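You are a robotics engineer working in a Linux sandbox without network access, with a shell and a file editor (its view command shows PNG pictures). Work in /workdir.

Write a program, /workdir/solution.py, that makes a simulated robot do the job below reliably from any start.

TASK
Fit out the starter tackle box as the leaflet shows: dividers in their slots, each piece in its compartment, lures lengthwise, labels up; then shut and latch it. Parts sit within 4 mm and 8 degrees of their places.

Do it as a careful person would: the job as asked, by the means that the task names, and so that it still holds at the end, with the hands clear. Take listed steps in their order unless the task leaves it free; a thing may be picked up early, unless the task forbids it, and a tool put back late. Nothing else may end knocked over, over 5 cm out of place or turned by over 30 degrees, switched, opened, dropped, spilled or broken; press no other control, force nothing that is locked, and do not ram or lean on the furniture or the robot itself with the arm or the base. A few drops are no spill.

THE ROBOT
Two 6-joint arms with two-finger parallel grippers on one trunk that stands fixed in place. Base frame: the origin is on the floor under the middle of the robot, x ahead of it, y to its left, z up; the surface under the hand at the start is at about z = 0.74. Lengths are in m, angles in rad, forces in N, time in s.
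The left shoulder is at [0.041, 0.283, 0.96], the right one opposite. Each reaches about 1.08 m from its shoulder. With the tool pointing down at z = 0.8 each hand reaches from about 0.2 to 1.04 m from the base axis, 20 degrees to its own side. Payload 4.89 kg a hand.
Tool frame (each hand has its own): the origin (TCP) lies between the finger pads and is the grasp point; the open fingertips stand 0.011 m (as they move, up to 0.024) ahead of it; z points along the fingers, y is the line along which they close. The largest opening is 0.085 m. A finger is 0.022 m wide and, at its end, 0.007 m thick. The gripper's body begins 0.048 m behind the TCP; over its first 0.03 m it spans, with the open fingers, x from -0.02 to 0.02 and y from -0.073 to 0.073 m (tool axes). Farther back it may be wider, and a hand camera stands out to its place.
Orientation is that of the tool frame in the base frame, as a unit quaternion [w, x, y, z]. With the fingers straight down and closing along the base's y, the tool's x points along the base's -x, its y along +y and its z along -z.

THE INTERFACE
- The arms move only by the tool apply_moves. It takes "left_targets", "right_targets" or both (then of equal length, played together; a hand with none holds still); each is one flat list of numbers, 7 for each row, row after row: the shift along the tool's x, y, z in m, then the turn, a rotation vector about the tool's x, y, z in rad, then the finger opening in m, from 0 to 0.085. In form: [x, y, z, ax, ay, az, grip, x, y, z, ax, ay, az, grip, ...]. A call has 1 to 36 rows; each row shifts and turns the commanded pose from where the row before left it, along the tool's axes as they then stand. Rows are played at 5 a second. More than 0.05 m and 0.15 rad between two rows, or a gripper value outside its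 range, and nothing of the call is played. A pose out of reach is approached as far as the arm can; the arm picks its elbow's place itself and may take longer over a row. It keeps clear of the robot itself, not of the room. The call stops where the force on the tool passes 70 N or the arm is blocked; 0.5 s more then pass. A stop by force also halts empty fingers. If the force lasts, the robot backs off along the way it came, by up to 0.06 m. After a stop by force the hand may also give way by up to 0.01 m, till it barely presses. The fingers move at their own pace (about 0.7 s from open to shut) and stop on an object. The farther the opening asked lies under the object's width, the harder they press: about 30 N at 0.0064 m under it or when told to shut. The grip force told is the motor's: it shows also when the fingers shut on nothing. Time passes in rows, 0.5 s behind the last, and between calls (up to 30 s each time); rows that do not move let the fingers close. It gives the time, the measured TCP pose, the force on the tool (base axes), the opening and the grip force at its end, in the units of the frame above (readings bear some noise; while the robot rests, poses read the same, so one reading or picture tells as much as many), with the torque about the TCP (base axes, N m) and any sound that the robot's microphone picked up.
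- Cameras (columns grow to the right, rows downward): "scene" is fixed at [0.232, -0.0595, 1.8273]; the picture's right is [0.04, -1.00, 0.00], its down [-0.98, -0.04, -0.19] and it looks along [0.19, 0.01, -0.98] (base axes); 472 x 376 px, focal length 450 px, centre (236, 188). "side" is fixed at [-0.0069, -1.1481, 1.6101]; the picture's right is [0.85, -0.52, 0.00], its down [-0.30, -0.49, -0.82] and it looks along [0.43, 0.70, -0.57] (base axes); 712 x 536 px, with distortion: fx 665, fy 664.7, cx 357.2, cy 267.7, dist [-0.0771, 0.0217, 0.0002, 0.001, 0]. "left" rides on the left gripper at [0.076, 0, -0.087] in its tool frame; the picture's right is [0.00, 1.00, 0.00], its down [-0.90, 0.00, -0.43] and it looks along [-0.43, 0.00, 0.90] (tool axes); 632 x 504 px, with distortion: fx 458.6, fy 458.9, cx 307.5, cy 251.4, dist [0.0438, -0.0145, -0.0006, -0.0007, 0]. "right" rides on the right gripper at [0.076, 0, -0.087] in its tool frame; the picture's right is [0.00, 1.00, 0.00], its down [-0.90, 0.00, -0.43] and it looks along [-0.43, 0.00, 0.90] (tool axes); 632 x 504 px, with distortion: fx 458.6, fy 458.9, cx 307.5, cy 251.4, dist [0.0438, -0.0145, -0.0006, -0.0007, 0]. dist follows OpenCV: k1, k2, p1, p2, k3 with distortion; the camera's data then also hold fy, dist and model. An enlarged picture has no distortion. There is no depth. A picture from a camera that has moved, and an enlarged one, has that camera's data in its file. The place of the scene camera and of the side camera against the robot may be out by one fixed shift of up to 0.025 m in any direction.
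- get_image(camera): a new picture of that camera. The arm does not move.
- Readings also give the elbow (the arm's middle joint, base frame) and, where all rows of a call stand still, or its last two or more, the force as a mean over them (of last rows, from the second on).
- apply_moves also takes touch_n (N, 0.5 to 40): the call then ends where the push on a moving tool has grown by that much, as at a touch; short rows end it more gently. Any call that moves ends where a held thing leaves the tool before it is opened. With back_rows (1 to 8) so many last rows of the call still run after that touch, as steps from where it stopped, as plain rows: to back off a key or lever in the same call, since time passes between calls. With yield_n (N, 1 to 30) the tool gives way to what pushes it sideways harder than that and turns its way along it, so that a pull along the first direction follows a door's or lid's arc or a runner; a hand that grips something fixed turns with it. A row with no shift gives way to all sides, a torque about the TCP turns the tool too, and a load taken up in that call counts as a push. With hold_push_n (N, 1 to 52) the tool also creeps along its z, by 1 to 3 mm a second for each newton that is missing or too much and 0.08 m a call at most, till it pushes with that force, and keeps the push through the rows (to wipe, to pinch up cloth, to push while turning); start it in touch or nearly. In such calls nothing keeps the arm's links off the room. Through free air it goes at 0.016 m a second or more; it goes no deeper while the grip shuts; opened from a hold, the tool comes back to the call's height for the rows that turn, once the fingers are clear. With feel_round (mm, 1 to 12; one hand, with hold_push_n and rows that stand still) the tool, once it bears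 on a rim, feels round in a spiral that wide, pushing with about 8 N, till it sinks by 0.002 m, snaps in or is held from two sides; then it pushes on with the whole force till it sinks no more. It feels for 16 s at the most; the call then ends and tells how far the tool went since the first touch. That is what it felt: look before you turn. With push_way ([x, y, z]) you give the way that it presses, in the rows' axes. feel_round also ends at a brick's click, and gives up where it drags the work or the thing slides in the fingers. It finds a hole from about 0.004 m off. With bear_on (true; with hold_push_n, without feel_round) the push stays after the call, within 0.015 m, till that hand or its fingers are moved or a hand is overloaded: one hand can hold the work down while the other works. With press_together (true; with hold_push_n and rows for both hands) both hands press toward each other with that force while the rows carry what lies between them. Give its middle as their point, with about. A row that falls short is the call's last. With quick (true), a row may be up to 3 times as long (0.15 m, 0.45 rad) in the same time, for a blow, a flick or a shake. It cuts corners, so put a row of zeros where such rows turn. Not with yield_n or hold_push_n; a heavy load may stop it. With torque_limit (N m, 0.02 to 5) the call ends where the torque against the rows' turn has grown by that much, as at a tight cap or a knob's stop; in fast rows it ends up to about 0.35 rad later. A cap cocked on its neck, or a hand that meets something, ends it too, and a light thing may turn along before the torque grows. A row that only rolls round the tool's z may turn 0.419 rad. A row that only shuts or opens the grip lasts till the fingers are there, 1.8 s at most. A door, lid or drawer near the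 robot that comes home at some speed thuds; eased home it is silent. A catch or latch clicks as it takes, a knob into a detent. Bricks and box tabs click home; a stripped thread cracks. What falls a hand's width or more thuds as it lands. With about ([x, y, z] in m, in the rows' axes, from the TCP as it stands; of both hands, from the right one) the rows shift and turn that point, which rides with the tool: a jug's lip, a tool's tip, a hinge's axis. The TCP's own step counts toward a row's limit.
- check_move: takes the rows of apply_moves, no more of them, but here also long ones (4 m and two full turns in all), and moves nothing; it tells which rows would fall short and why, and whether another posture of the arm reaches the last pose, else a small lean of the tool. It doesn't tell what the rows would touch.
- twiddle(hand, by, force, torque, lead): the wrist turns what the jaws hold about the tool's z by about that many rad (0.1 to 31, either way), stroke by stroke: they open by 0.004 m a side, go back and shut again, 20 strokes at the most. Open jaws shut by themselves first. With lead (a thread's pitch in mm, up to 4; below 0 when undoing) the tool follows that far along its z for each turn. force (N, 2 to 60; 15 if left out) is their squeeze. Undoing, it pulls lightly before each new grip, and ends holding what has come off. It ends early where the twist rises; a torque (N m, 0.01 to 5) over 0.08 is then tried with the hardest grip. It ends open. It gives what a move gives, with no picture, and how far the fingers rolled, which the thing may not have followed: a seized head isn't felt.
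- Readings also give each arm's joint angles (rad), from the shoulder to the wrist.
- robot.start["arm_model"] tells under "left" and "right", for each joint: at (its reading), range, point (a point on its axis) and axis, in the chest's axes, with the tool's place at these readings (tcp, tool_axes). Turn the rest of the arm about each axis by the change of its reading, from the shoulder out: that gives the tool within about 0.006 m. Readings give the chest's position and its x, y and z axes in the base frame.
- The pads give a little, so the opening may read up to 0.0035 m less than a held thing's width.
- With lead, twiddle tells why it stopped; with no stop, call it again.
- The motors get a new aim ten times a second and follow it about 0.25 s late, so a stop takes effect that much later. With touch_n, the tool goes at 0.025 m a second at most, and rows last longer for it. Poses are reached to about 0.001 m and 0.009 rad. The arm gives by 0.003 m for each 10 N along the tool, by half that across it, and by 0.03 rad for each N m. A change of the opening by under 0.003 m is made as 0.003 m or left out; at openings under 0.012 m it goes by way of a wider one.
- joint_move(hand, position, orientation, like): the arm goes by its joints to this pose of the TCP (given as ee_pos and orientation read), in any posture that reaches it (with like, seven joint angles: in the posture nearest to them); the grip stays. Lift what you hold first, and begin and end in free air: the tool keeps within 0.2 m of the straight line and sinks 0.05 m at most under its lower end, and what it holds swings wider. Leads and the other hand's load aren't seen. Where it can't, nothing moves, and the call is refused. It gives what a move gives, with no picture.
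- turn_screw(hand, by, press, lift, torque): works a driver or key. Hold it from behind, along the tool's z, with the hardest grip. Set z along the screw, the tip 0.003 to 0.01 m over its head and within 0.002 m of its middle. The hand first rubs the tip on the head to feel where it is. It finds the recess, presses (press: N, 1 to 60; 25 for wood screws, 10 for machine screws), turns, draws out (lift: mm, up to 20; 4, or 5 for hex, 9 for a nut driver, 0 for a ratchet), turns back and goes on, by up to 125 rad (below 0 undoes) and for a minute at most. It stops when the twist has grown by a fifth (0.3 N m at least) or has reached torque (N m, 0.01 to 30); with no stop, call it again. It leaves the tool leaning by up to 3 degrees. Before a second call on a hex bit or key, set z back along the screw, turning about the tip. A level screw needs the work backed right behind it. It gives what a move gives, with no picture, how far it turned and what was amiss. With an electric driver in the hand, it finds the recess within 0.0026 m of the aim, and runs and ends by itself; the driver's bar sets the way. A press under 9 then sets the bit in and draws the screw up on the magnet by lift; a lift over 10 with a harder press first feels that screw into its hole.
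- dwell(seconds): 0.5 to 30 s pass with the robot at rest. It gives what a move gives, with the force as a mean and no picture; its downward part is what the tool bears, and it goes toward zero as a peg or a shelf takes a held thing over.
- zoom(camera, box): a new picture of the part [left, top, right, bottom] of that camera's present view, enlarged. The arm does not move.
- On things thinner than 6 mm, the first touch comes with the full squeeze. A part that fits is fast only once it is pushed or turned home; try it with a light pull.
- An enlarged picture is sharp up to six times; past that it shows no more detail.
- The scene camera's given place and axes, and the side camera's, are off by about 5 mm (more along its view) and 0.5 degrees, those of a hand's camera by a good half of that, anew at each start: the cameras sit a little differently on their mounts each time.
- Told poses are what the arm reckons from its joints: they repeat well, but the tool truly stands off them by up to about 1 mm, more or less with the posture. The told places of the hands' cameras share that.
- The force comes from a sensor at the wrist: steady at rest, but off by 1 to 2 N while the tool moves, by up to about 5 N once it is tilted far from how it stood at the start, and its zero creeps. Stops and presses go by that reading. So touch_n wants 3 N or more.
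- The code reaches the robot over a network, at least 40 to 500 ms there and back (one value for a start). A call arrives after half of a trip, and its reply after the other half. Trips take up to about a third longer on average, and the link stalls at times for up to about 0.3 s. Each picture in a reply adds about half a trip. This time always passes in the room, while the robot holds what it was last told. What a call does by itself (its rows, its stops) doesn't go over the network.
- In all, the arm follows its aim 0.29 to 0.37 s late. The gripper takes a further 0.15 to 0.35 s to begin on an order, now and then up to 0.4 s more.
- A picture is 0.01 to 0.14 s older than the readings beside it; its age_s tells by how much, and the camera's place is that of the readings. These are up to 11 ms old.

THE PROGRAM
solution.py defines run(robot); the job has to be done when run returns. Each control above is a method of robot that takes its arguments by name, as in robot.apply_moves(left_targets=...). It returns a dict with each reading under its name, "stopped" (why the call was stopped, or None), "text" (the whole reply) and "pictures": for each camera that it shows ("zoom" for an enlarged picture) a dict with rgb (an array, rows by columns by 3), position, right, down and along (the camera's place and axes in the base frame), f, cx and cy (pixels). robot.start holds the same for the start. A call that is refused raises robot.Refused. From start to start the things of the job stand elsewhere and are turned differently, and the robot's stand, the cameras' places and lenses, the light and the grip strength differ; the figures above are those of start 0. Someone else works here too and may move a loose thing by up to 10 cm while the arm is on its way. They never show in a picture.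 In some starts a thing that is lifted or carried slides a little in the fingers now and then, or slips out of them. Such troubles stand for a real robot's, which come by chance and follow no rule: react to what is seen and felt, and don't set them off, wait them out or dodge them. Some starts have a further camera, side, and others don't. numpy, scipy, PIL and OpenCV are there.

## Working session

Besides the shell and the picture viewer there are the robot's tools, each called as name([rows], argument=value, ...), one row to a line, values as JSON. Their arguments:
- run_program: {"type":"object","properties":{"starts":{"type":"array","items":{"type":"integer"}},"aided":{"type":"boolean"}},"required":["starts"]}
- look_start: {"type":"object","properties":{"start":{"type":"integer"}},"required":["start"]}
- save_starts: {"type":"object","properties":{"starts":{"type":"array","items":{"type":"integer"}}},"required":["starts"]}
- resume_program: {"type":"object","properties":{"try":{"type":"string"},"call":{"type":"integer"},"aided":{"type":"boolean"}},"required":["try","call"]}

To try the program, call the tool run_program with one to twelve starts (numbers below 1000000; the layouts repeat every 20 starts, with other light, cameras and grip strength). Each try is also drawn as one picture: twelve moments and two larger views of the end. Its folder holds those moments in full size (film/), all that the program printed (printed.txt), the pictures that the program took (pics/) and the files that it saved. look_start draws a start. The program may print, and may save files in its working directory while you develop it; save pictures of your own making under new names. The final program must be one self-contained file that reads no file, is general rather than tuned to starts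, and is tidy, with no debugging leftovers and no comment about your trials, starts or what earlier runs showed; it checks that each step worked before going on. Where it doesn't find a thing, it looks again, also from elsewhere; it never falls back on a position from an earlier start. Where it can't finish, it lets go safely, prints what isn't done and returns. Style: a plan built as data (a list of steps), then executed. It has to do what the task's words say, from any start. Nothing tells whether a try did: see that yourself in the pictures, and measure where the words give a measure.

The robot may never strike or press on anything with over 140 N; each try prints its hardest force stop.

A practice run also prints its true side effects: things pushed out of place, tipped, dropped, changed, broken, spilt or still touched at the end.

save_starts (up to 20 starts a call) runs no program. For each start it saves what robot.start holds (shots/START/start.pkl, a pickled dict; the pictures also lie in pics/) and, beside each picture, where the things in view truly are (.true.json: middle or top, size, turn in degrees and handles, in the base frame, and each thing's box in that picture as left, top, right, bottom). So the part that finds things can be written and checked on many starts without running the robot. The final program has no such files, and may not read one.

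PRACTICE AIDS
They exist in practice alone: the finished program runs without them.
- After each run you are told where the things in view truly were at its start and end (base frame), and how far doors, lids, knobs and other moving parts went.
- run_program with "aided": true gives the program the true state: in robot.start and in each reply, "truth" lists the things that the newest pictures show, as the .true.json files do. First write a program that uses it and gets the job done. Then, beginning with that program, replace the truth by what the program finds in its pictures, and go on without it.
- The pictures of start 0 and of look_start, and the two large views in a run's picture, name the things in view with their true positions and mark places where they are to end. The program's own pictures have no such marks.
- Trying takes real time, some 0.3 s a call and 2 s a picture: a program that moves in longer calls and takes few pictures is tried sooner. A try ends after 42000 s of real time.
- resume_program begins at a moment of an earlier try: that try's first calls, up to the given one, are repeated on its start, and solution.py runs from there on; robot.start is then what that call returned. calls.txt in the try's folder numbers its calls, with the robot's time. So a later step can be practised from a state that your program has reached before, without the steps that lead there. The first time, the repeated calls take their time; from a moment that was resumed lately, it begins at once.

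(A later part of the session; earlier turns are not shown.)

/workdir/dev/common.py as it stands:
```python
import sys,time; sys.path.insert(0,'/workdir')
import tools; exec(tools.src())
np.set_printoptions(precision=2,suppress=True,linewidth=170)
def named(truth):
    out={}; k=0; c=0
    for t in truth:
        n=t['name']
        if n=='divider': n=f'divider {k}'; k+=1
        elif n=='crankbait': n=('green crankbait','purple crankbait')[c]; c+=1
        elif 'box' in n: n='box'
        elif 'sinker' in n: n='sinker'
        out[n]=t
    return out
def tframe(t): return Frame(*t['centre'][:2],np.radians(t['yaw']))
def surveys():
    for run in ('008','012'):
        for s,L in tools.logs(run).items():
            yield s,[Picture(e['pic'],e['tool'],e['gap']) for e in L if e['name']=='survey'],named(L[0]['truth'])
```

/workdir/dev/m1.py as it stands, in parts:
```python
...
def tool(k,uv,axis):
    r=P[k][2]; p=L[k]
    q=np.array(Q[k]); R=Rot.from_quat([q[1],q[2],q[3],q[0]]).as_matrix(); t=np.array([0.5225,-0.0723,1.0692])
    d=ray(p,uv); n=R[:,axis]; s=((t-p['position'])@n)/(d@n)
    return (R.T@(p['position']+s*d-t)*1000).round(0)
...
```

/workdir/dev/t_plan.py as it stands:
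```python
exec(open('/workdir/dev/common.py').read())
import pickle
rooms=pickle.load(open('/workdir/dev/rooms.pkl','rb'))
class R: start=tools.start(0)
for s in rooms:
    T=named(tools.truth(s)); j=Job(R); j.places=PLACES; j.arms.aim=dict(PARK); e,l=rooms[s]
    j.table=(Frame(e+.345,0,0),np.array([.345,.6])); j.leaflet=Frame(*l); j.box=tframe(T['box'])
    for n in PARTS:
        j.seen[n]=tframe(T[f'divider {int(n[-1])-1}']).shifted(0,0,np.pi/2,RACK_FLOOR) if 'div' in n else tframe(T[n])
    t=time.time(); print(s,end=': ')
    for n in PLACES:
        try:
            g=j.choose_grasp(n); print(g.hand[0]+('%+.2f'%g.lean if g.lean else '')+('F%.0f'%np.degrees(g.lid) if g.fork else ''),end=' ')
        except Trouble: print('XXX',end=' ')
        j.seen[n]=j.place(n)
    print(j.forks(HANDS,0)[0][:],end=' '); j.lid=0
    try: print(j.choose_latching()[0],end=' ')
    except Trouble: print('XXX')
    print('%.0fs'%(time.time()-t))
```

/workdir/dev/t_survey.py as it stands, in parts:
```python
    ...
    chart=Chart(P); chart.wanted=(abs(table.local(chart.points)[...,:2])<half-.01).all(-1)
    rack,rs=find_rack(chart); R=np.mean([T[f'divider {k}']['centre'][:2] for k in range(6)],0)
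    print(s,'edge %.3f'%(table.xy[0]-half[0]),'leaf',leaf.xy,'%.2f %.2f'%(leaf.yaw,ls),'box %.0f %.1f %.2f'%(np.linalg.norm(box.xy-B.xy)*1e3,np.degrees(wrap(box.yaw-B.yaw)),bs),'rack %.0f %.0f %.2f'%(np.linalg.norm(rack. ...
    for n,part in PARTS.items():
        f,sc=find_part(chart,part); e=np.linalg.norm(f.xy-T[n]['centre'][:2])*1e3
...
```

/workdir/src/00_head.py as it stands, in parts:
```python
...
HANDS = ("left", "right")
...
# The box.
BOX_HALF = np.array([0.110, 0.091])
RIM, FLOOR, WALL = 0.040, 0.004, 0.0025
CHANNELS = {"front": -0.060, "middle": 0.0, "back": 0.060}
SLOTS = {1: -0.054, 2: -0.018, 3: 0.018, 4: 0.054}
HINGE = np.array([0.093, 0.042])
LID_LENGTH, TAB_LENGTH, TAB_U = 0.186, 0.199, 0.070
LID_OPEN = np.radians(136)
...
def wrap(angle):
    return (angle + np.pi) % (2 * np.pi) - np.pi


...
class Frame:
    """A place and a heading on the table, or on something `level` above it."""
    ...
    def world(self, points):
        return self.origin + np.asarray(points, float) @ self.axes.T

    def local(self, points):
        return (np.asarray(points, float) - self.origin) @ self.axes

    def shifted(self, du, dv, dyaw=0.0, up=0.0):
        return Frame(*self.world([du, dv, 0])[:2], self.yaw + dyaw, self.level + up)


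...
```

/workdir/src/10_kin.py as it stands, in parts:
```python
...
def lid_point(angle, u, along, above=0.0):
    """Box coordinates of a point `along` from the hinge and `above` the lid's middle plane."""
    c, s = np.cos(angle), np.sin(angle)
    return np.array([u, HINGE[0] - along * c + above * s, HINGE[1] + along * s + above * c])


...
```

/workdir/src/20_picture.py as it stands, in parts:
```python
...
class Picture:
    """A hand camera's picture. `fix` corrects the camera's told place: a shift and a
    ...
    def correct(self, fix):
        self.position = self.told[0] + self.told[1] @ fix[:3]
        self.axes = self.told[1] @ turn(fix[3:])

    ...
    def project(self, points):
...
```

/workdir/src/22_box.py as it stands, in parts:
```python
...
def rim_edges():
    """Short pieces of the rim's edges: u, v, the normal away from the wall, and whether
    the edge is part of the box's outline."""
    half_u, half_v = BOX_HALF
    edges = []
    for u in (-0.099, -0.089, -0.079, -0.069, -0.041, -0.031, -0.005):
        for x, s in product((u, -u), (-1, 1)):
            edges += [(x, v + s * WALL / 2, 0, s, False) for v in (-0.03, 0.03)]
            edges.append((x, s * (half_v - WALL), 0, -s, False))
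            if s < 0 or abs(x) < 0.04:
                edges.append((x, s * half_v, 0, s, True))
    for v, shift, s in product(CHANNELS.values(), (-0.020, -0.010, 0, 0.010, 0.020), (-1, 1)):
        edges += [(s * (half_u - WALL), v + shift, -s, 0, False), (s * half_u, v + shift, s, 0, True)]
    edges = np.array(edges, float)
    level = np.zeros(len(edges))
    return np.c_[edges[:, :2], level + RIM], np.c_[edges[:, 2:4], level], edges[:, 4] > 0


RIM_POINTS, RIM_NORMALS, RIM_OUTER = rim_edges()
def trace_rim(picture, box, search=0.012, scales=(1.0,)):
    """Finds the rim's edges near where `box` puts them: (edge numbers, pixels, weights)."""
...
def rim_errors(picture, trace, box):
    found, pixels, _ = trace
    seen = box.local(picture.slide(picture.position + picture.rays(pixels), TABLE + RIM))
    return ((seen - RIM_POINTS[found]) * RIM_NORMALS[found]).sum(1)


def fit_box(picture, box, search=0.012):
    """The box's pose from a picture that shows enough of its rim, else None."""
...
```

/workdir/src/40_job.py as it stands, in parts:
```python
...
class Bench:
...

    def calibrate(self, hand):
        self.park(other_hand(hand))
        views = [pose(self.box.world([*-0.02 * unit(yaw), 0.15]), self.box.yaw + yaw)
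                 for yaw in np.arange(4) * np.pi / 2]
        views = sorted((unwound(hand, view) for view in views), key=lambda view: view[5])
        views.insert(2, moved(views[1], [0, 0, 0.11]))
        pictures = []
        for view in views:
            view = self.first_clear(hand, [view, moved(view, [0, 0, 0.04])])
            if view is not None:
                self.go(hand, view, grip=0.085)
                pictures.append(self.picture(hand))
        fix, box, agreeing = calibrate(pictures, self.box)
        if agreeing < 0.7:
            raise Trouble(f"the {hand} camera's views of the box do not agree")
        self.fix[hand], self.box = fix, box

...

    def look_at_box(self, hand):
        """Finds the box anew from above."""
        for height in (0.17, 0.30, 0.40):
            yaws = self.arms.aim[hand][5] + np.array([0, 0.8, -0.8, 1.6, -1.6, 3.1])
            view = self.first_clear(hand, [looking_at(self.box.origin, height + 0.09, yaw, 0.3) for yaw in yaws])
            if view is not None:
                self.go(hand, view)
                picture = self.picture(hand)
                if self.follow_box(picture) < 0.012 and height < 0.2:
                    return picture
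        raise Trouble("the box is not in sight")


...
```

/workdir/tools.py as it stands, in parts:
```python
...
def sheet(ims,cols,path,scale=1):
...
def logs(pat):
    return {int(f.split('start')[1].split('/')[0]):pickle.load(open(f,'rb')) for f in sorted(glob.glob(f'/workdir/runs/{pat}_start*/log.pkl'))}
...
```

```bash
cd /workdir; grep -v '^\.\.\.' runs/015_start61/printed.txt | sed 's/ sq [0-9]*//; s/gap //' | awk '{printf "%s%s", ($0 ~ /^  /) ? " |" : "\n", $0}' | sed 's/  */ /g; s/\[[^]]*\] |  *held/| held/g' | cut -c1-330; du -sh runs/015_start61
```

```text
divider 1 left lean 0 None | 84 gripped 2.3 | held [-0.2 -0.4 27.3] tilt 0 2.3 | 93 box 1.8 2.3 | held [ 0.3 -0.1 26.4] tilt 0 2.3 | 96 box 0.5 2.3 [-0.1 0.6 0.6] | 100 down False 0.4 2.3 [-0.2 0.7 2.4]
RESULT divider 1 [-0.8 2. 21. ] yaw 0 tilt 0 boxerr [-1.2 2. ]
divider 2 left lean 0.2 None
TROUBLE stow ['divider 2'] no clear way for the left hand
divider 2 left lean 0.2 None
TROUBLE stow ['divider 2'] no clear way for the left hand
divider 2 left lean 0.2 None
TROUBLE stow ['divider 2'] no clear way for the left hand
divider 3 left lean 0 ((-1, 0, -0.78, 0.0), 60) | 141 gripped 2.3 | held [ 0.4 -0.5 26.9] tilt 0 2.3 | 164 box 0.9 2.3 | held [ 0.4 -0.1 26.2] tilt 0 2.3 | 167 box 0.6 2.3 [-0.3 0.3 0.4] | 169 down True 34.0 2.3 [ 0. 0.4 -0.3]
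RESULT divider 3 [-1.1 -0.2 21. ] yaw 0 tilt 0 boxerr [-1.2 0.6]
divider 4 left lean 0 ((-1, 0, -0.78, 0.0), 60) | 205 gripped 2.3 | held [-0.2 -0.4 27.3] tilt 0 2.3 | 228 box 2.1 2.3 | held [-0.8 -0.1 26.8] tilt 0 2.3 | 231 box 0.5 2.3 [0.4 0.3 0.4] | 233 down True 34.7 2.3 [ 0.3 0.3 -0.1]
RESULT divider 4 [ 0.1 0.7 21. ] yaw 0 tilt 0 boxerr [0.5 0.5]
divider 5 left lean 0 ((-1, 0, -0.78, 0.0), 60) | 271 gripped 2.3 | held [-0.8 -0. 26.7] tilt 0 2.3 | 293 box 3.9 2.3 | held [-0.1 -0.5 26.5] tilt 0 2.3 | 296 box 3.2 2.3 [0.5 0.2 0.8] | 299 down True 35.7 2.3 [0.3 0.2 1.5]
RESULT divider 5 [ 0.7 -0.9 22. ] yaw -180 tilt 0 boxerr [-0.1 -0.7]
divider 6 left lean 0 ((-1, 0, -0.78, 0.0), 60) | 337 gripped 2.3 | held [ 0.1 -0. 25.8] tilt 0 2.3 | 360 box 6.4 2.3 | held [-0. -0.4 26.4] tilt 0 2.3 | 363 box 0.7 2.3 [-0.2 0.3 0.3] | 368 down False 0.1 2.3 [0.2 0.4 0.8]
RESULT divider 6 [ 1.9 -1. 21. ] yaw -179 tilt 0 boxerr [ 1.2 -1.2]
leader spool left lean 0 None | 385 gripped 43.6 | held [-0.5 -0.1 26.1] tilt 0 43.6 | 392 box 4.0 43.6 | held [-0.2 -0.1 26.2] tilt 0 43.6 | 395 box 1.0 43.6 [ 0.2 -0.1 0.5] | 397 down False -0.1 43.6 [0. 0.1 0.4]
RESULT leader spool [-3.6 2.1 13. ] yaw 147 tilt 0 boxerr [-1.7 1.7]
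split shot tin left lean 0 None | 417 gripped 42.0 | held [ 0.7 -0.1 26.8] tilt 0 42.0 | 429 box 3.2 42.0 | held [ 1.3 -0.3 26.4] tilt 0 42.0 | 432 box 0.4 42.0 [ 0. 0.3 -0.4] | 435 down False 0.4 42.0 [-0.4 -0.1 0. ]
RESULT split shot tin [-17.9 0.7 14. ] yaw 96 tilt 0 boxerr [1.7 1.3]
bead jar left lean 0 None | 451 gripped 42.0 | held [ 0.4 -0.4 31.8] tilt 0 42.0 | 460 box 3.9 42.0 | held [ 0.6 0.4 31.8] tilt 0 42.0 | 463 box 0.6 42.0 [0.1 0.3 0.5] | 466 down False -0.2 42.0 [0. 0.2 0.2]
RESULT bead jar [-3.6 4.9 18. ] yaw -120 tilt 0 boxerr [-1.6 0.1]
hook tin left lean 0 None | 481 gripped 42.0 | held [ 0.2 -0.2 26.7] tilt 0 42.0 | 490 box 3.5 42.0 | held [ 0.2 -0.4 26.8] tilt 0 42.0 | 493 box 1.9 42.0 [0. 0.3 0.1] | 496 down False -1.2 42.0 [0.1 0.1 0.1]
RESULT hook tin [-1.5 -3.7 14. ] yaw -121 tilt 0 boxerr [ 1.6 -1.2]
popper right lean 0 None | 516 gripped 25.6 | held [ 1.4 0.2 19.3] tilt 0 25.6 | 524 box inf 25.6 | held [ 0.2 -1. 18.4] tilt 1 25.6 | 527 box inf 25.6 [-0.3 -0.1 -1.2] | 531 down True 13.5 25.6 [-0.5 0.2 -1. ]
RESULT popper [-2.4 -6.6 13. ] yaw -3 tilt 36 boxerr [-0.8 2.1]
green crankbait right lean 0 None | 548 gripped 27.6 | held [-0.4 -0.1 19.7] tilt 0 27.6 | 558 box 1.5 27.6 | held [-1. -0.6 20.3] tilt 1 27.6 | 561 box inf 27.6 [-0.4 0.3 -0.7] | 564 down True 22.9 27.6 [-0.5 -0.1 -0.4]
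RESULT green crankbait [ -3. -13.2 12. ] yaw -6 tilt 29 boxerr [0.4 0.9]
purple crankbait right lean 0 None | 581 gripped 27.2 | held [ 0.1 0.9 18. ] tilt 0 27.2 | 589 box 2.5 27.2 | held [ 0.3 -0.4 17.6] tilt 1 27.2 | 592 box inf 27.2 [-0.6 0.2 -1. ] | 595 down True 22.7 27.2 [0.2 0.1 0.7]
RESULT purple crankbait [-1.5 -3.6 12. ] yaw 6 tilt 29 boxerr [-1.4 0. ]
bobber right lean 0 None | 609 gripped 29.3 | held [ 1.4 -0.4 15.9] tilt 1 29.3 | 616 box 1.4 29.3 | held [ 1.8 -0.8 16.1] tilt 0 29.3 | 619 box 1.0 29.3 [-0.5 0. -0.4] | 623 down False -0.0 29.3 [-0.4 -0.1 -0.4]
RESULT bobber [-0.2 -1.4 20. ] yaw 90 tilt 0 boxerr [-0.7 1.2]
sinker right lean 0 None | 639 gripped 24.8 | held [ 1.1 -0.8 17.1] tilt 1 24.8 | 646 box 1.2 24.8 | held [-0.2 -0.2 17.6] tilt 1 24.8 | 649 box 0.9 24.8 [-0.5 0.1 -1.4] | 654 down False -0.5 24.8 [-0.5 0.4 -0.9]
RESULT sinker [-1.1 0.3 17. ] yaw -90 tilt 0 boxerr [-0.5 0.4] | 718 latch -3.0 True 0.0 [ 1.3 -20.5 14.6]


67M	runs/015_start61
```

View /workdir/runs/015_start61/film.png

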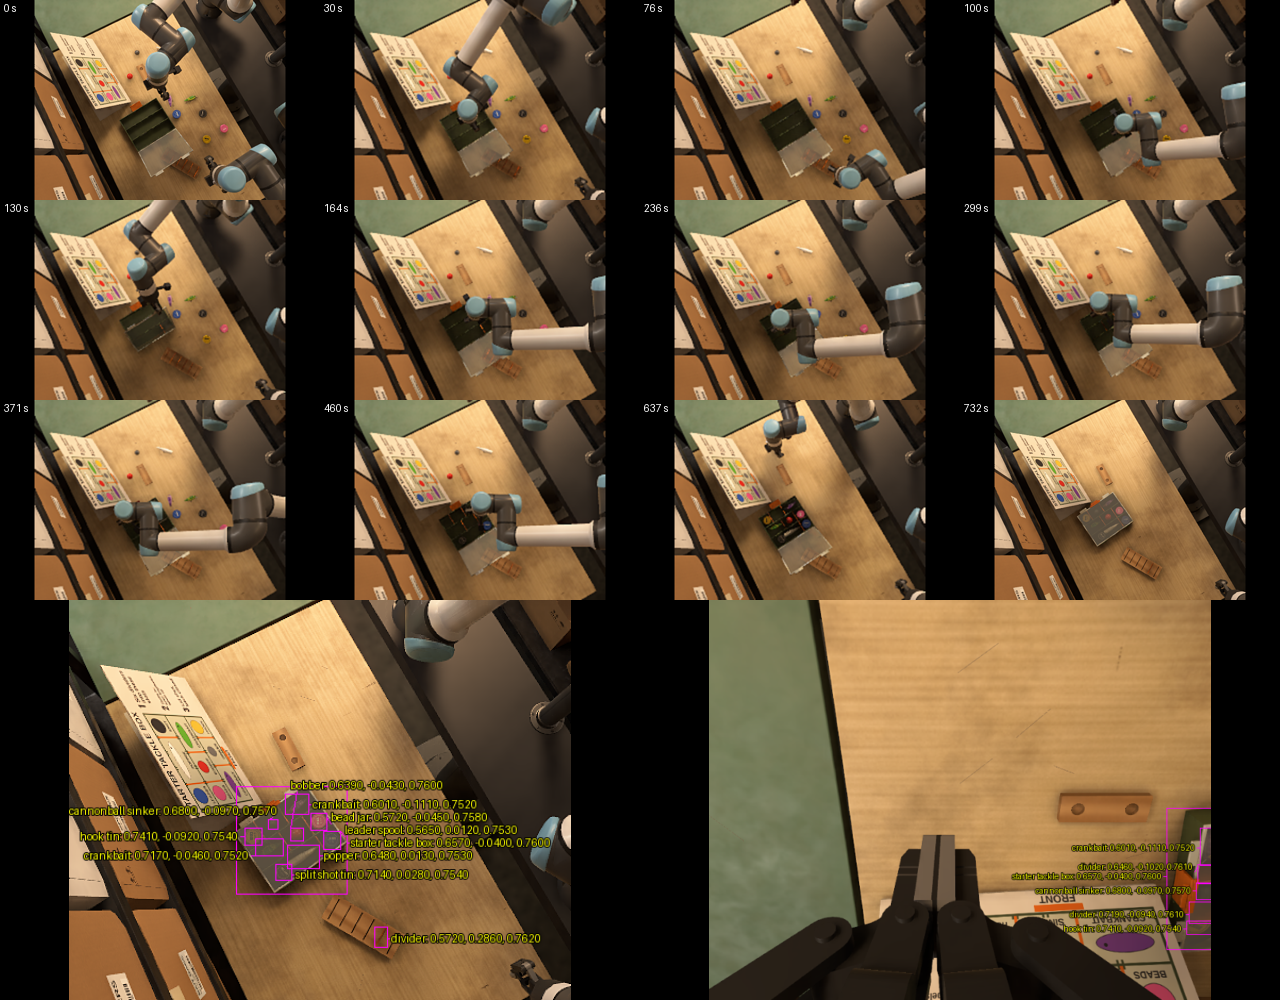

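```bash
cd /workdir && cat >> dev/common.py <<'E'
def named(truth):
    out={}; k=1; c=0
    for t in truth:
        n=t['name']
        if n=='divider': n=f'divider {k}'; k+=1
        elif n=='crankbait': n=('green crankbait','purple crankbait')[c]; c+=1
        elif n.endswith('tackle box'): n='box'
        elif 'sinker' in n: n='sinker'
        out[n]=t
    return out
def rgb(e):
    r=e['pic']['rgb']; return r if r.ndim==3 else cv2.imdecode(r,1)[...,::-1].copy()
def mkpic(e,hide=True):
    d=dict(e['pic']); d['rgb']=rgb(e); return Picture(d,e['tool'],e['gap'],e['fix'],e['load'] if hide else np.zeros((0,4)),e['wood'])
E
sed -i "s/T\[f'divider {int(n\[-1\])-1}'\]/T[n]/" dev/t_plan.py; sed -i "s/for k in range(6)\]/for k in range(1,7)]/; s/'divider 0'/'divider 1'/; s/for n,part in PARTS.items():/for n,part in list(PARTS.items())[:9]:/" dev/t_survey.py
python3 - <<'E'
exec(open('/workdir/dev/common.py').read())
L=tools.logs('015')[61]; last=None
for e in L:
    b=named(e['truth']).get('box')
    if b and (b['centre'],b['yaw'])!=last: last=(b['centre'],b['yaw']); print('%.0f'%e['time'],e['name'],e['part'],e['hand'],last,end='; ')
ims=[]
for n in ('popper','green crankbait','purple crankbait'):
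    E=[e for e in L if e['part']==n]; print([e['name'] for e in E])
    ims+=[rgb(E[k])[60:440,120:500] for k in (1,2,5,-1)]
    print(named(E[1]['truth'])[n],named(E[-1]['truth'])[n])
tools.sheet(ims,4,'v/a.png',1.1)
E
```

```text
3 survey_pictures survey left ([0.661, -0.011, 0.76], 4.0); 133 locate divider 3 left ([0.661, -0.012, 0.76], 4.0); 164 put divider 3 left ([0.661, -0.011, 0.76], 4.0); 263 locate divider 5 left ([0.661, -0.013, 0.76], 4.0); 329 locate divider 6 left ([0.662, -0.015, 0.76], 5.0); 372 check divider 6 left ([0.661, -0.015, 0.76], 4.0); 536 check popper right ([0.661, -0.018, 0.76], 5.0); 570 check green crankbait right ([0.66, -0.021, 0.76], 4.0); 599 check purple crankbait right ([0.66, -0.024, 0.76], 5.0); ['run', 'locate', 'locate', 'held', 'put', 'held', 'put', 'check']
{'name': 'popper', 'centre': [0.391, -0.331, 0.749], 'size': [0.092, 0.026, 0.019], 'yaw': 132.0, 'tilt': 0, 'foot_top_z': [0.74, 0.759]} {'name': 'popper', 'centre': [0.654, 0.035, 0.753], 'size': [0.092, 0.026, 0.019], 'yaw': 2.0, 'tilt': 36, 'foot_top_z': [0.736, 0.769]}
['run', 'locate', 'locate', 'held', 'put', 'held', 'put', 'check']
{'name': 'crankbait', 'centre': [0.394, -0.024, 0.748], 'size': [0.073, 0.028, 0.016], 'yaw': 174.0, 'tilt': 0, 'foot_top_z': [0.74, 0.756]} {'name': 'crankbait', 'centre': [0.721, -0.03, 0.752], 'size': [0.073, 0.028, 0.016], 'yaw': -2.0, 'tilt': 29, 'foot_top_z': [0.737, 0.767]}
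['run', 'locate', 'locate', 'held', 'put', 'held', 'put', 'check']
{'name': 'crankbait', 'centre': [0.492, -0.069, 0.748], 'size': [0.073, 0.028, 0.016], 'yaw': -112.0, 'tilt': 0, 'foot_top_z': [0.74, 0.756]} {'name': 'crankbait', 'centre': [0.601, -0.093, 0.752], 'size': [0.073, 0.028, 0.016], 'yaw': 11.0, 'tilt': 29, 'foot_top_z': [0.737, 0.767]}
```

View /workdir/v/a.png

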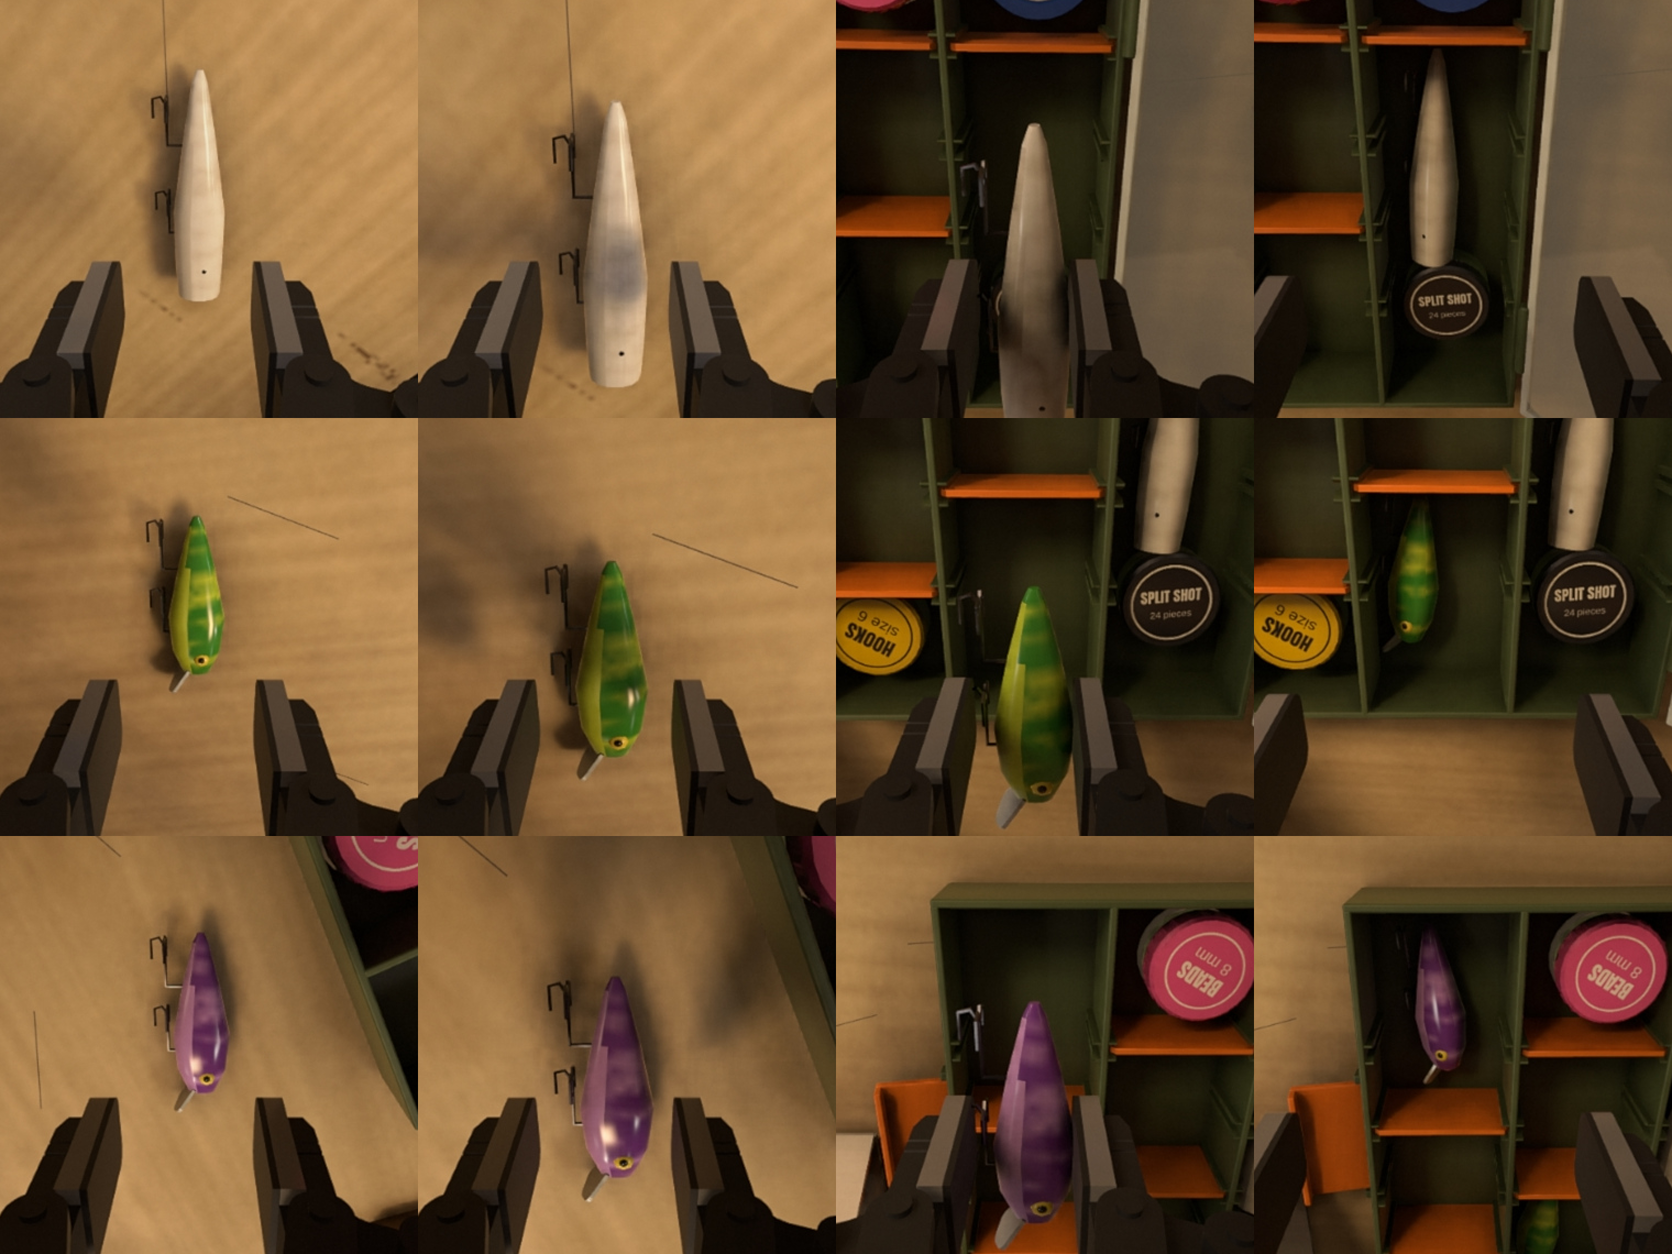

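```bash
cd /workdir && cat > dev/t_cal.py <<'E'
exec(open('/workdir/dev/common.py').read())
L=tools.logs(sys.argv[1])[int(sys.argv[2])]; tmax=float(sys.argv[3])
for h in HANDS:
    E=[e for e in L if e['hand']==h and e['time']<tmax and e['name'] in('calibrate','put','check','look_at_box') and e['lid']>2]
    P=[mkpic(e) for e in E]; fix0=[e['fix'] for e in L if e['hand']==h][-1]; box=Frame(*E[-1]['box'])
    for p in P: p.correct(fix0)
    print(h,'fix0',fix0*1e3)
    def report(box):
        for e,p in zip(E,P):
            f=fit_box(p,box,.006)
            if f is None: print(e['name'],'none'); continue
            tr=trace_rim(p,f,.003); r=rim_errors(p,tr,f); rad=((RIM_POINTS[tr[0]])*RIM_NORMALS[tr[0]]).sum(1)
            g=least_squares(lambda q:(rim_errors(p,tr,f.shifted(*q[:3]))-q[3]*rad)/3e-4,np.zeros(4),loss='cauchy',x_scale=1e-3).x
            print('%4.0f %-11s'%(e['time'],e['name']),'tool',box.local(p.tool[:3])*1e3,'yaw %4.0f'%np.degrees(wrap(p.tool[5]-box.yaw)),'dev',box.local(f.origin)[:2]*1e3,'%.2f'%np.degrees(f.yaw-box.yaw),'n',len(r),'rms %.2f scale %.1f%%'%(np.median(abs(r))*1e3,g[3]*100),'lean',p.tool[3:5]*1e3)
    report(box)
    fix,b2,ok=calibrate(P,box); print('joint',fix*1e3,ok); report(b2)
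E
python3 dev/t_cal.py 015 61 255
```

```text
left fix0 [ 0.84  1.3   5.03  1.09 -3.81 -0.47]
  55 calibrate   tool [ 19.22   0.93 150.6 ] yaw -180 dev [-0.17  0.36] -0.14 n 91 rms 0.16 scale -0.1% lean [ 2.07 -1.93]
  59 calibrate   tool [ -1.01  21.87 150.9 ] yaw  -90 dev [-0.46  0.56] -0.16 n 110 rms 0.12 scale -0.0% lean [ 1.46 -1.37]
  61 calibrate   tool [ -0.94  21.46 260.9 ] yaw  -90 dev [-0.19  0.33] -0.19 n 103 rms 0.18 scale 0.3% lean [ 1.46 -1.37]
  65 calibrate   tool [-21.2    0.79 151.1 ] yaw   -0 dev [-0.54  0.35] -0.18 n 105 rms 0.14 scale 0.1% lean [ 2.14 -3.93]
  69 calibrate   tool [ -1.28 -18.82 151.2 ] yaw   90 dev [-0.41  0.61] -0.10 n 113 rms 0.20 scale -0.0% lean [-0.09  2.83]
  93 put         tool [-53.91  60.64 142.4 ] yaw   90 dev [-1.33  1.87] -0.15 n 48 rms 0.10 scale -0.4% lean [-2.83 -0.1 ]
  96 put         tool [-55.25  62.85  91.8 ] yaw   90 dev [-0.99  1.55] -0.15 n 45 rms 0.10 scale -0.8% lean [-2.83 -0.1 ]
 106 check       tool [-54.79  62.31 142.5 ] yaw   90 dev [-1.3   2.11] -0.20 n 53 rms 0.11 scale -0.1% lean [-0.1   2.83]
 164 put         tool [-55.17   2.48 142.2 ] yaw   90 dev [-1.22  0.79] -0.10 n 67 rms 0.15 scale -0.3% lean [4.19 1.55]
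 167 put         tool [-55.33   1.69  91.8 ] yaw   90 dev [-1.13  0.23] -0.10 n 48 rms 0.07 scale -1.0% lean [2.72 2.93]
 174 check       tool [-55.74   0.11 142.1 ] yaw   90 dev [-1.33  0.75] -0.11 n 79 rms 0.15 scale -0.4% lean [4.19 1.57]
 228 put         tool [ 16.03   1.17 141.8 ] yaw   90 dev [0.25 0.35] -0.01 n 98 rms 0.17 scale -0.0% lean [1.36 1.46]
 231 put         tool [17.48  0.46 92.4 ] yaw   90 dev [-0.01  0.  ] 0.00 n 59 rms 0.13 scale -0.5% lean [1.36 1.46]
 238 check       tool [ 17.46   0.26 141.4 ] yaw   90 dev [0.39 0.69] -0.07 n 102 rms 0.20 scale -0.0% lean [1.36 1.46]
joint [-1.01  1.15  5.13  0.73  3.8   3.04] 0.8071111111111111
  55 calibrate   tool [ 19.62   0.56 150.6 ] yaw -180 dev [0.42 0.08] -0.02 n 84 rms 0.12 scale -0.1% lean [ 2.07 -1.93]
  59 calibrate   tool [ -0.7   21.41 150.9 ] yaw  -90 dev [0.17 0.16] -0.03 n 106 rms 0.12 scale -0.1% lean [ 1.46 -1.37]
  61 calibrate   tool [ -0.62  21.   260.9 ] yaw  -90 dev [ 1.13 -0.13] -0.04 n 111 rms 0.19 scale 0.5% lean [ 1.46 -1.37]
  65 calibrate   tool [-20.8    0.24 151.1 ] yaw    0 dev [-0.26 -0.21] -0.01 n 103 rms 0.16 scale -0.0% lean [ 2.14 -3.93]
  69 calibrate   tool [ -0.8  -19.28 151.2 ] yaw   90 dev [-0.2   0.07] 0.07 n 113 rms 0.22 scale -0.1% lean [-0.09  2.83]
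  93 put         tool [-53.77  59.95 142.4 ] yaw   90 dev [-0.78  1.23] 0.01 n 48 rms 0.10 scale -0.6% lean [-2.83 -0.1 ]
  96 put         tool [-55.12  62.15  91.8 ] yaw   90 dev [-0.02  0.92] 0.04 n 45 rms 0.09 scale -1.0% lean [-2.83 -0.1 ]
 106 check       tool [-54.66  61.62 142.5 ] yaw   90 dev [-0.75  1.47] -0.06 n 53 rms 0.13 scale -0.2% lean [-0.1   2.83]
 164 put         tool [-54.77   1.78 142.2 ] yaw   90 dev [-0.61  0.09] 0.08 n 66 rms 0.10 scale -0.8% lean [4.19 1.55]
 167 put         tool [-54.93   0.99  91.8 ] yaw   90 dev [-0.07 -0.46] 0.03 n 48 rms 0.12 scale -1.1% lean [2.72 2.93]
 174 check       tool [-55.34  -0.58 142.1 ] yaw   90 dev [-0.69  0.03] 0.04 n 80 rms 0.14 scale -0.4% lean [4.19 1.57]
 228 put         tool [ 16.43   0.78 141.8 ] yaw   90 dev [ 0.37 -0.15] 0.14 n 98 rms 0.14 scale 0.1% lean [1.36 1.46]
 231 put         tool [17.88  0.08 92.4 ] yaw   90 dev [ 0.43 -0.48] 0.07 n 59 rms 0.18 scale -0.5% lean [1.36 1.46]
 238 check       tool [ 17.87  -0.12 141.4 ] yaw   90 dev [0.52 0.15] 0.09 n 102 rms 0.20 scale 0.1% lean [1.36 1.46]
right fix0 [  4.51  -0.92  -2.2  -10.26   3.26  -0.04]
  26 calibrate   tool [ -3.25  16.7  149.4 ] yaw  -91 dev [-1.6   0.21] -0.22 n 109 rms 0.11 scale 0.0% lean [1.37 1.45]
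  30 calibrate   tool [-23.51  -3.   149.8 ] yaw   -1 dev [-1.45  0.21] -0.18 n 111 rms 0.19 scale -0.2% lean [ 0. -0.]
  33 calibrate   tool [-23.72  -3.08 259.8 ] yaw   -1 dev [-1.64  0.13] -0.25 n 111 rms 0.22 scale 0.2% lean [ 0. -0.]
  37 calibrate   tool [ -3.44 -23.59 149.6 ] yaw   89 dev [-1.62  0.27] -0.11 n 110 rms 0.18 scale -0.0% lean [1.29 4.28]
  41 calibrate   tool [ 16.31  -4.06 150.2 ] yaw  179 dev [-1.29  0.18] -0.18 n 90 rms 0.15 scale -0.2% lean [-0.11  4.  ]
 119 look_at_box tool [-16.31   2.3  150.  ] yaw   -4 dev [-1.36  0.54] -0.26 n 137 rms 0.20 scale 0.2% lean [  2.   150.17]
 182 look_at_box tool [-18.58   2.86 150.6 ] yaw   -4 dev [-1.82  0.33] -0.13 n 97 rms 0.13 scale -0.1% lean [ -2.15 144.18]
 247 look_at_box tool [-13.85   1.72 153.2 ] yaw   -4 dev [-1.85  0.13] -0.09 n 96 rms 0.13 scale -0.0% lean [  3.72 144.19]
joint [ 5.5  -0.2  -2.06 -7.57 -1.19  8.65] 0.9549132947976878
  26 calibrate   tool [ -1.87  16.51 149.4 ] yaw  -90 dev [-0.03 -0.04] -0.06 n 109 rms 0.09 scale -0.1% lean [1.37 1.45]
  30 calibrate   tool [-21.89  -3.44 149.8 ] yaw   -0 dev [-0.14  0.01] -0.01 n 108 rms 0.19 scale -0.1% lean [ 0. -0.]
  33 calibrate   tool [-22.1   -3.53 259.8 ] yaw   -0 dev [-0.17 -0.07] -0.04 n 112 rms 0.23 scale 0.4% lean [ 0. -0.]
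  37 calibrate   tool [ -1.56 -23.78 149.6 ] yaw   90 dev [0.01 0.16] 0.05 n 110 rms 0.17 scale -0.1% lean [1.29 4.28]
  41 calibrate   tool [ 17.94  -4.   150.2 ] yaw  180 dev [ 0.6  -0.01] -0.01 n 82 rms 0.13 scale -0.2% lean [-0.11  4.  ]
 119 look_at_box tool [-14.76   1.95 150.  ] yaw   -3 dev [0.21 0.24] -0.05 n 137 rms 0.13 scale 0.1% lean [  2.   150.17]
 182 look_at_box tool [-17.03   2.48 150.6 ] yaw   -3 dev [-0.19 -0.01] 0.04 n 97 rms 0.12 scale -0.1% lean [ -2.15 144.18]
 247 look_at_box tool [-12.29   1.4  153.2 ] yaw   -3 dev [-0.22 -0.17] 0.08 n 96 rms 0.11 scale -0.1% lean [  3.72 144.19]
```

```bash
cd /workdir && cat > dev/t_dim.py <<'E'
exec(open('/workdir/dev/common.py').read())
def sets():
    L=tools.logs('015')[61]
    for h in HANDS:
        E=[e for e in L if e['hand']==h and e['time']<255 and e['name'] in('calibrate','put','check','look_at_box') and e['lid']>2]
        yield [mkpic(e) for e in E],Frame(*E[-1]['box'])
    for s,L in tools.logs('008').items():
        for h in HANDS:
            yield [Picture(e['pic'],e['tool'],e['gap']) for e in L if e['hand']==h and e['name'] in('cal','high')],tframe(named(L[0]['truth'])['box'])
isu=RIM_NORMALS[:,0]!=0; part=(~isu)&(abs(RIM_POINTS[:,1])<.05)
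cls=np.where(isu,np.where(RIM_OUTER,0,1),np.where(part,np.where(abs(RIM_POINTS[:,1])>abs(CHANNELS['back'])/2,4,5),np.where(RIM_OUTER,2,3)))
pos=(RIM_POINTS*abs(RIM_NORMALS)).sum(1)
for P,box in sets():
    fix,box,ok=calibrate(P,box); T=[trace_rim(p,box,.003) for p in P]
    def err(q):
        o=[]
        for p,t in zip(P,T):
            p.correct(q[:6]); k=t[0]
            o.append((rim_errors(p,t,box.shifted(*q[6:9]))-q[9:][cls[k]]*np.sign(pos[k])*RIM_NORMALS[k].sum(1))*t[2]/3e-4)
        return np.concatenate(o)
    q=least_squares(err,np.r_[fix,np.zeros(9)],loss='cauchy',x_scale=1e-3).x
    print(len(P),'%.2f'%ok,'fix',fix*1e3,q[:6]*1e3,'uo ui vo vi po pi',(np.array([abs(pos[cls==c][0]) for c in range(6)])+q[9:])*1e3)
E
python3 dev/t_dim.py
```

```text
14 0.81 fix [-1.01  1.15  5.13  0.75  3.77  3.03] [ 0.38  1.07  1.16 -0.52 -1.71  2.48] uo ui vo vi po pi [112.16 109.58  92.77  89.95  32.    29.08]
8 0.96 fix [ 5.5  -0.22 -2.06 -7.62 -1.21  8.7 ] [ 5.3  -0.43 -4.46 -8.15  0.05  3.82] uo ui vo vi po pi [111.34 108.63  91.81  89.34  31.76  28.82]
5 0.95 fix [-1.12  2.    4.07 -2.34  3.64  3.03] [  7.21   2.34   0.38  -3.95 -44.61 102.56] uo ui vo vi po pi [112.27 109.45  92.58  90.    31.98  29.07]
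5 0.92 fix [-2.96 -0.7   4.11 -2.47  1.44  1.63] [ -20.93    1.86    1.19   -3.79  103.5  -215.79] uo ui vo vi po pi [112.38 109.62  92.66  90.13  32.03  29.09]
4 0.95 fix [-0.46 -0.26 -0.19 -0.93 -0.02  0.11] [ -43.73   12.04    2.34   -1.36  253.85 -531.95] uo ui vo vi po pi [111.65 109.14  92.51  89.67  32.04  28.83]
5 0.91 fix [-0.17  0.43 -2.57  2.62 -1.17  0.92] [  39.76   10.64   -1.01    2.15 -232.7   492.06] uo ui vo vi po pi [111.7  109.14  92.49  89.72  31.86  28.94]
5 0.93 fix [-1.98 -0.3  10.12  3.82  1.79  5.5 ] [  62.62   29.78   23.25   -4.43 -443.48  936.77] uo ui vo vi po pi [111.17 108.37  91.69  89.2   31.71  28.79]
5 0.94 fix [-0.01  2.29  3.5   2.6  -1.91  0.53] [  4.7    2.09  -0.37  -0.29 -28.8   55.62] uo ui vo vi po pi [112.31 109.52  92.65  90.04  31.96  29.06]
5 0.94 fix [-1.32  1.13  4.14  4.91 -1.48  1.83] [ 13.64   2.19   0.98   3.32 -87.55 183.57] uo ui vo vi po pi [112.09 109.43  92.67  89.94  31.88  29.1 ]
5 0.96 fix [-0.31 -1.01  8.23  0.85  3.02  1.1 ] [ 1.91 -1.24  5.16 -1.26 -9.55 26.6 ] uo ui vo vi po pi [111.77 109.09  92.45  89.72  31.87  28.95]
```

```bash
cd /workdir && python3 - <<'E'
s=open('src/00_head.py').read()
s=s.replace("BOX_HALF = np.array([0.110, 0.091])","BOX_HALF = np.array([0.1125, 0.093])").replace("0.040, 0.004, 0.0025","0.040, 0.004, 0.003")
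s=s.replace('{"front": -0.060, "middle": 0.0, "back": 0.060}','{"front": -0.061, "middle": 0.0, "back": 0.061}').replace("{1: -0.054, 2: -0.018, 3: 0.018, 4: 0.054}","{1: -0.05475, 2: -0.01825, 3: 0.01825, 4: 0.05475}")
open('src/00_head.py','w').write(s)
s=open('src/22_box.py').read()
s=s.replace("for v in (-0.03, 0.03)]","for v in (-0.0305, 0.0305)]").replace("(-0.099, -0.089, -0.079, -0.069, -0.041, -0.031, -0.005)","(-0.101, -0.091, -0.081, -0.070, -0.0415, -0.0315, -0.005)")
open('src/22_box.py','w').write(s)
E
python3 dev/t_cal.py 015 61 255 | sed -n '/joint/,/fix0/p' | cut -c1-120
python3 - <<'E'
exec(open('/workdir/dev/common.py').read())
L=tools.logs('015')[61]; ims=[]
F={}
for h in HANDS:
    E=[e for e in L if e['hand']==h and e['time']<255 and e['name'] in('calibrate','put','check','look_at_box') and e['lid']>2]
    P=[mkpic(e) for e in E]; F[h]=calibrate(P,Frame(*E[-1]['box']))
    if h=='right':
        box=F[h][1]
        for e,p in list(zip(E,P))[:8:1]:
            if e['time']>130 : continue
            im=rgb(e)
            pts=[lid_point(LID_OPEN,u,a) for u in(-.1125,.1125) for a in(0,.093,LID_LENGTH)]+[lid_point(LID_OPEN,s*u,TAB_LENGTH) for s in(-1,1) for u in(.05,.089)]+[[s*.029,-.1285,.0195] for s in(-1,1)]
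            for q in p.project(box.world(pts)): cv2.circle(im,tuple(np.round(q).astype(int)),2,(255,0,255),-1)
            ims.append(im)
import pickle; pickle.dump({h:(F[h][0]) for h in F},open('/workdir/dev/fix61.pkl','wb'))
tools.sheet(ims,3,'v/a.png',.9)
E
```

```text
joint [ 0.56  1.08  1.07 -0.56 -2.46  2.89] 0.9939810834049871
  55 calibrate   tool [ 19.51   0.63 150.6 ] yaw -180 dev [-0.24 -0.13] -0.00 n 92 rms 0.10 scale -0.0% lean [ 2.07 -1.9
  59 calibrate   tool [ -0.82  21.45 150.9 ] yaw  -90 dev [ 0.02 -0.05] -0.02 n 109 rms 0.09 scale -0.0% lean [ 1.46 -1.
  61 calibrate   tool [ -0.75  21.05 260.9 ] yaw  -90 dev [-0.11  0.09] -0.04 n 144 rms 0.12 scale -0.1% lean [ 1.46 -1.
  65 calibrate   tool [-20.9    0.26 151.1 ] yaw    0 dev [-0.12 -0.03] -0.07 n 105 rms 0.09 scale 0.2% lean [ 2.14 -3.9
  69 calibrate   tool [ -0.88 -19.24 151.2 ] yaw   90 dev [-0.22  0.27] 0.01 n 113 rms 0.09 scale -0.2% lean [-0.09  2.8
  93 put         tool [-53.94  59.94 142.4 ] yaw   90 dev [-0.09 -0.03] -0.05 n 50 rms 0.14 scale -0.3% lean [-2.83 -0.1
  96 put         tool [-55.29  62.14  91.8 ] yaw   90 dev [ 0.03 -0.02] -0.02 n 45 rms 0.14 scale -0.1% lean [-2.83 -0.1
 106 check       tool [-54.83  61.6  142.5 ] yaw   90 dev [-0.07  0.29] -0.13 n 54 rms 0.10 scale 0.2% lean [-0.1   2.83
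 164 put         tool [-54.88   1.77 142.2 ] yaw   90 dev [ 0.21 -0.06] 0.08 n 67 rms 0.13 scale -0.1% lean [4.19 1.55]
 167 put         tool [-55.03   0.98  91.8 ] yaw   90 dev [ 0.1  -0.27] 0.03 n 49 rms 0.13 scale 0.2% lean [2.72 2.93]
 174 check       tool [-55.44  -0.6  142.1 ] yaw   90 dev [-0.02 -0.04] 0.01 n 78 rms 0.09 scale -0.1% lean [4.19 1.57]
 228 put         tool [ 16.32   0.84 141.8 ] yaw   90 dev [ 0.01 -0.25] 0.07 n 98 rms 0.10 scale 0.0% lean [1.36 1.46]
 231 put         tool [17.78  0.14 92.4 ] yaw   90 dev [ 0.38 -0.16] 0.05 n 58 rms 0.09 scale 0.2% lean [1.36 1.46]
 238 check       tool [ 17.76  -0.05 141.4 ] yaw   90 dev [0.13 0.16] 0.05 n 101 rms 0.07 scale 0.0% lean [1.36 1.46]
right fix0 [  4.51  -0.92  -2.2  -10.26   3.26  -0.04]
joint [ 5.7  -0.42 -6.42 -8.12 -1.42  4.6 ] 0.9823594266813671
  26 calibrate   tool [ -2.03  16.47 149.4 ] yaw  -90 dev [-0.18 -0.  ] -0.01 n 113 rms 0.15 scale 0.1% lean [1.37 1.45]
  30 calibrate   tool [-22.13  -3.4  149.8 ] yaw   -0 dev [-0.47  0.02] -0.00 n 107 rms 0.13 scale 0.1% lean [ 0. -0.]
  33 calibrate   tool [-22.33  -3.49 259.8 ] yaw   -1 dev [0.02 0.01] -0.04 n 148 rms 0.17 scale -0.1% lean [ 0. -0.]
  37 calibrate   tool [ -1.88 -23.82 149.6 ] yaw   90 dev [-0.04  0.03] 0.04 n 111 rms 0.09 scale -0.0% lean [1.29 4.28]
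  41 calibrate   tool [ 17.71  -4.12 150.2 ] yaw  180 dev [ 0.24 -0.04] -0.05 n 87 rms 0.11 scale 0.0% lean [-0.11  4.  
 119 look_at_box tool [-14.97   1.96 150.  ] yaw   -4 dev [0.32 0.21] -0.06 n 140 rms 0.17 scale 0.1% lean [  2.   150.1
 182 look_at_box tool [-17.24   2.5  150.6 ] yaw   -4 dev [-0.07 -0.04] 0.06 n 98 rms 0.18 scale -0.0% lean [ -2.15 144.
 247 look_at_box tool [-12.5   1.4 153.2] yaw   -3 dev [-0.22 -0.2 ] 0.12 n 97 rms 0.17 scale -0.0% lean [  3.72 144.19]
```

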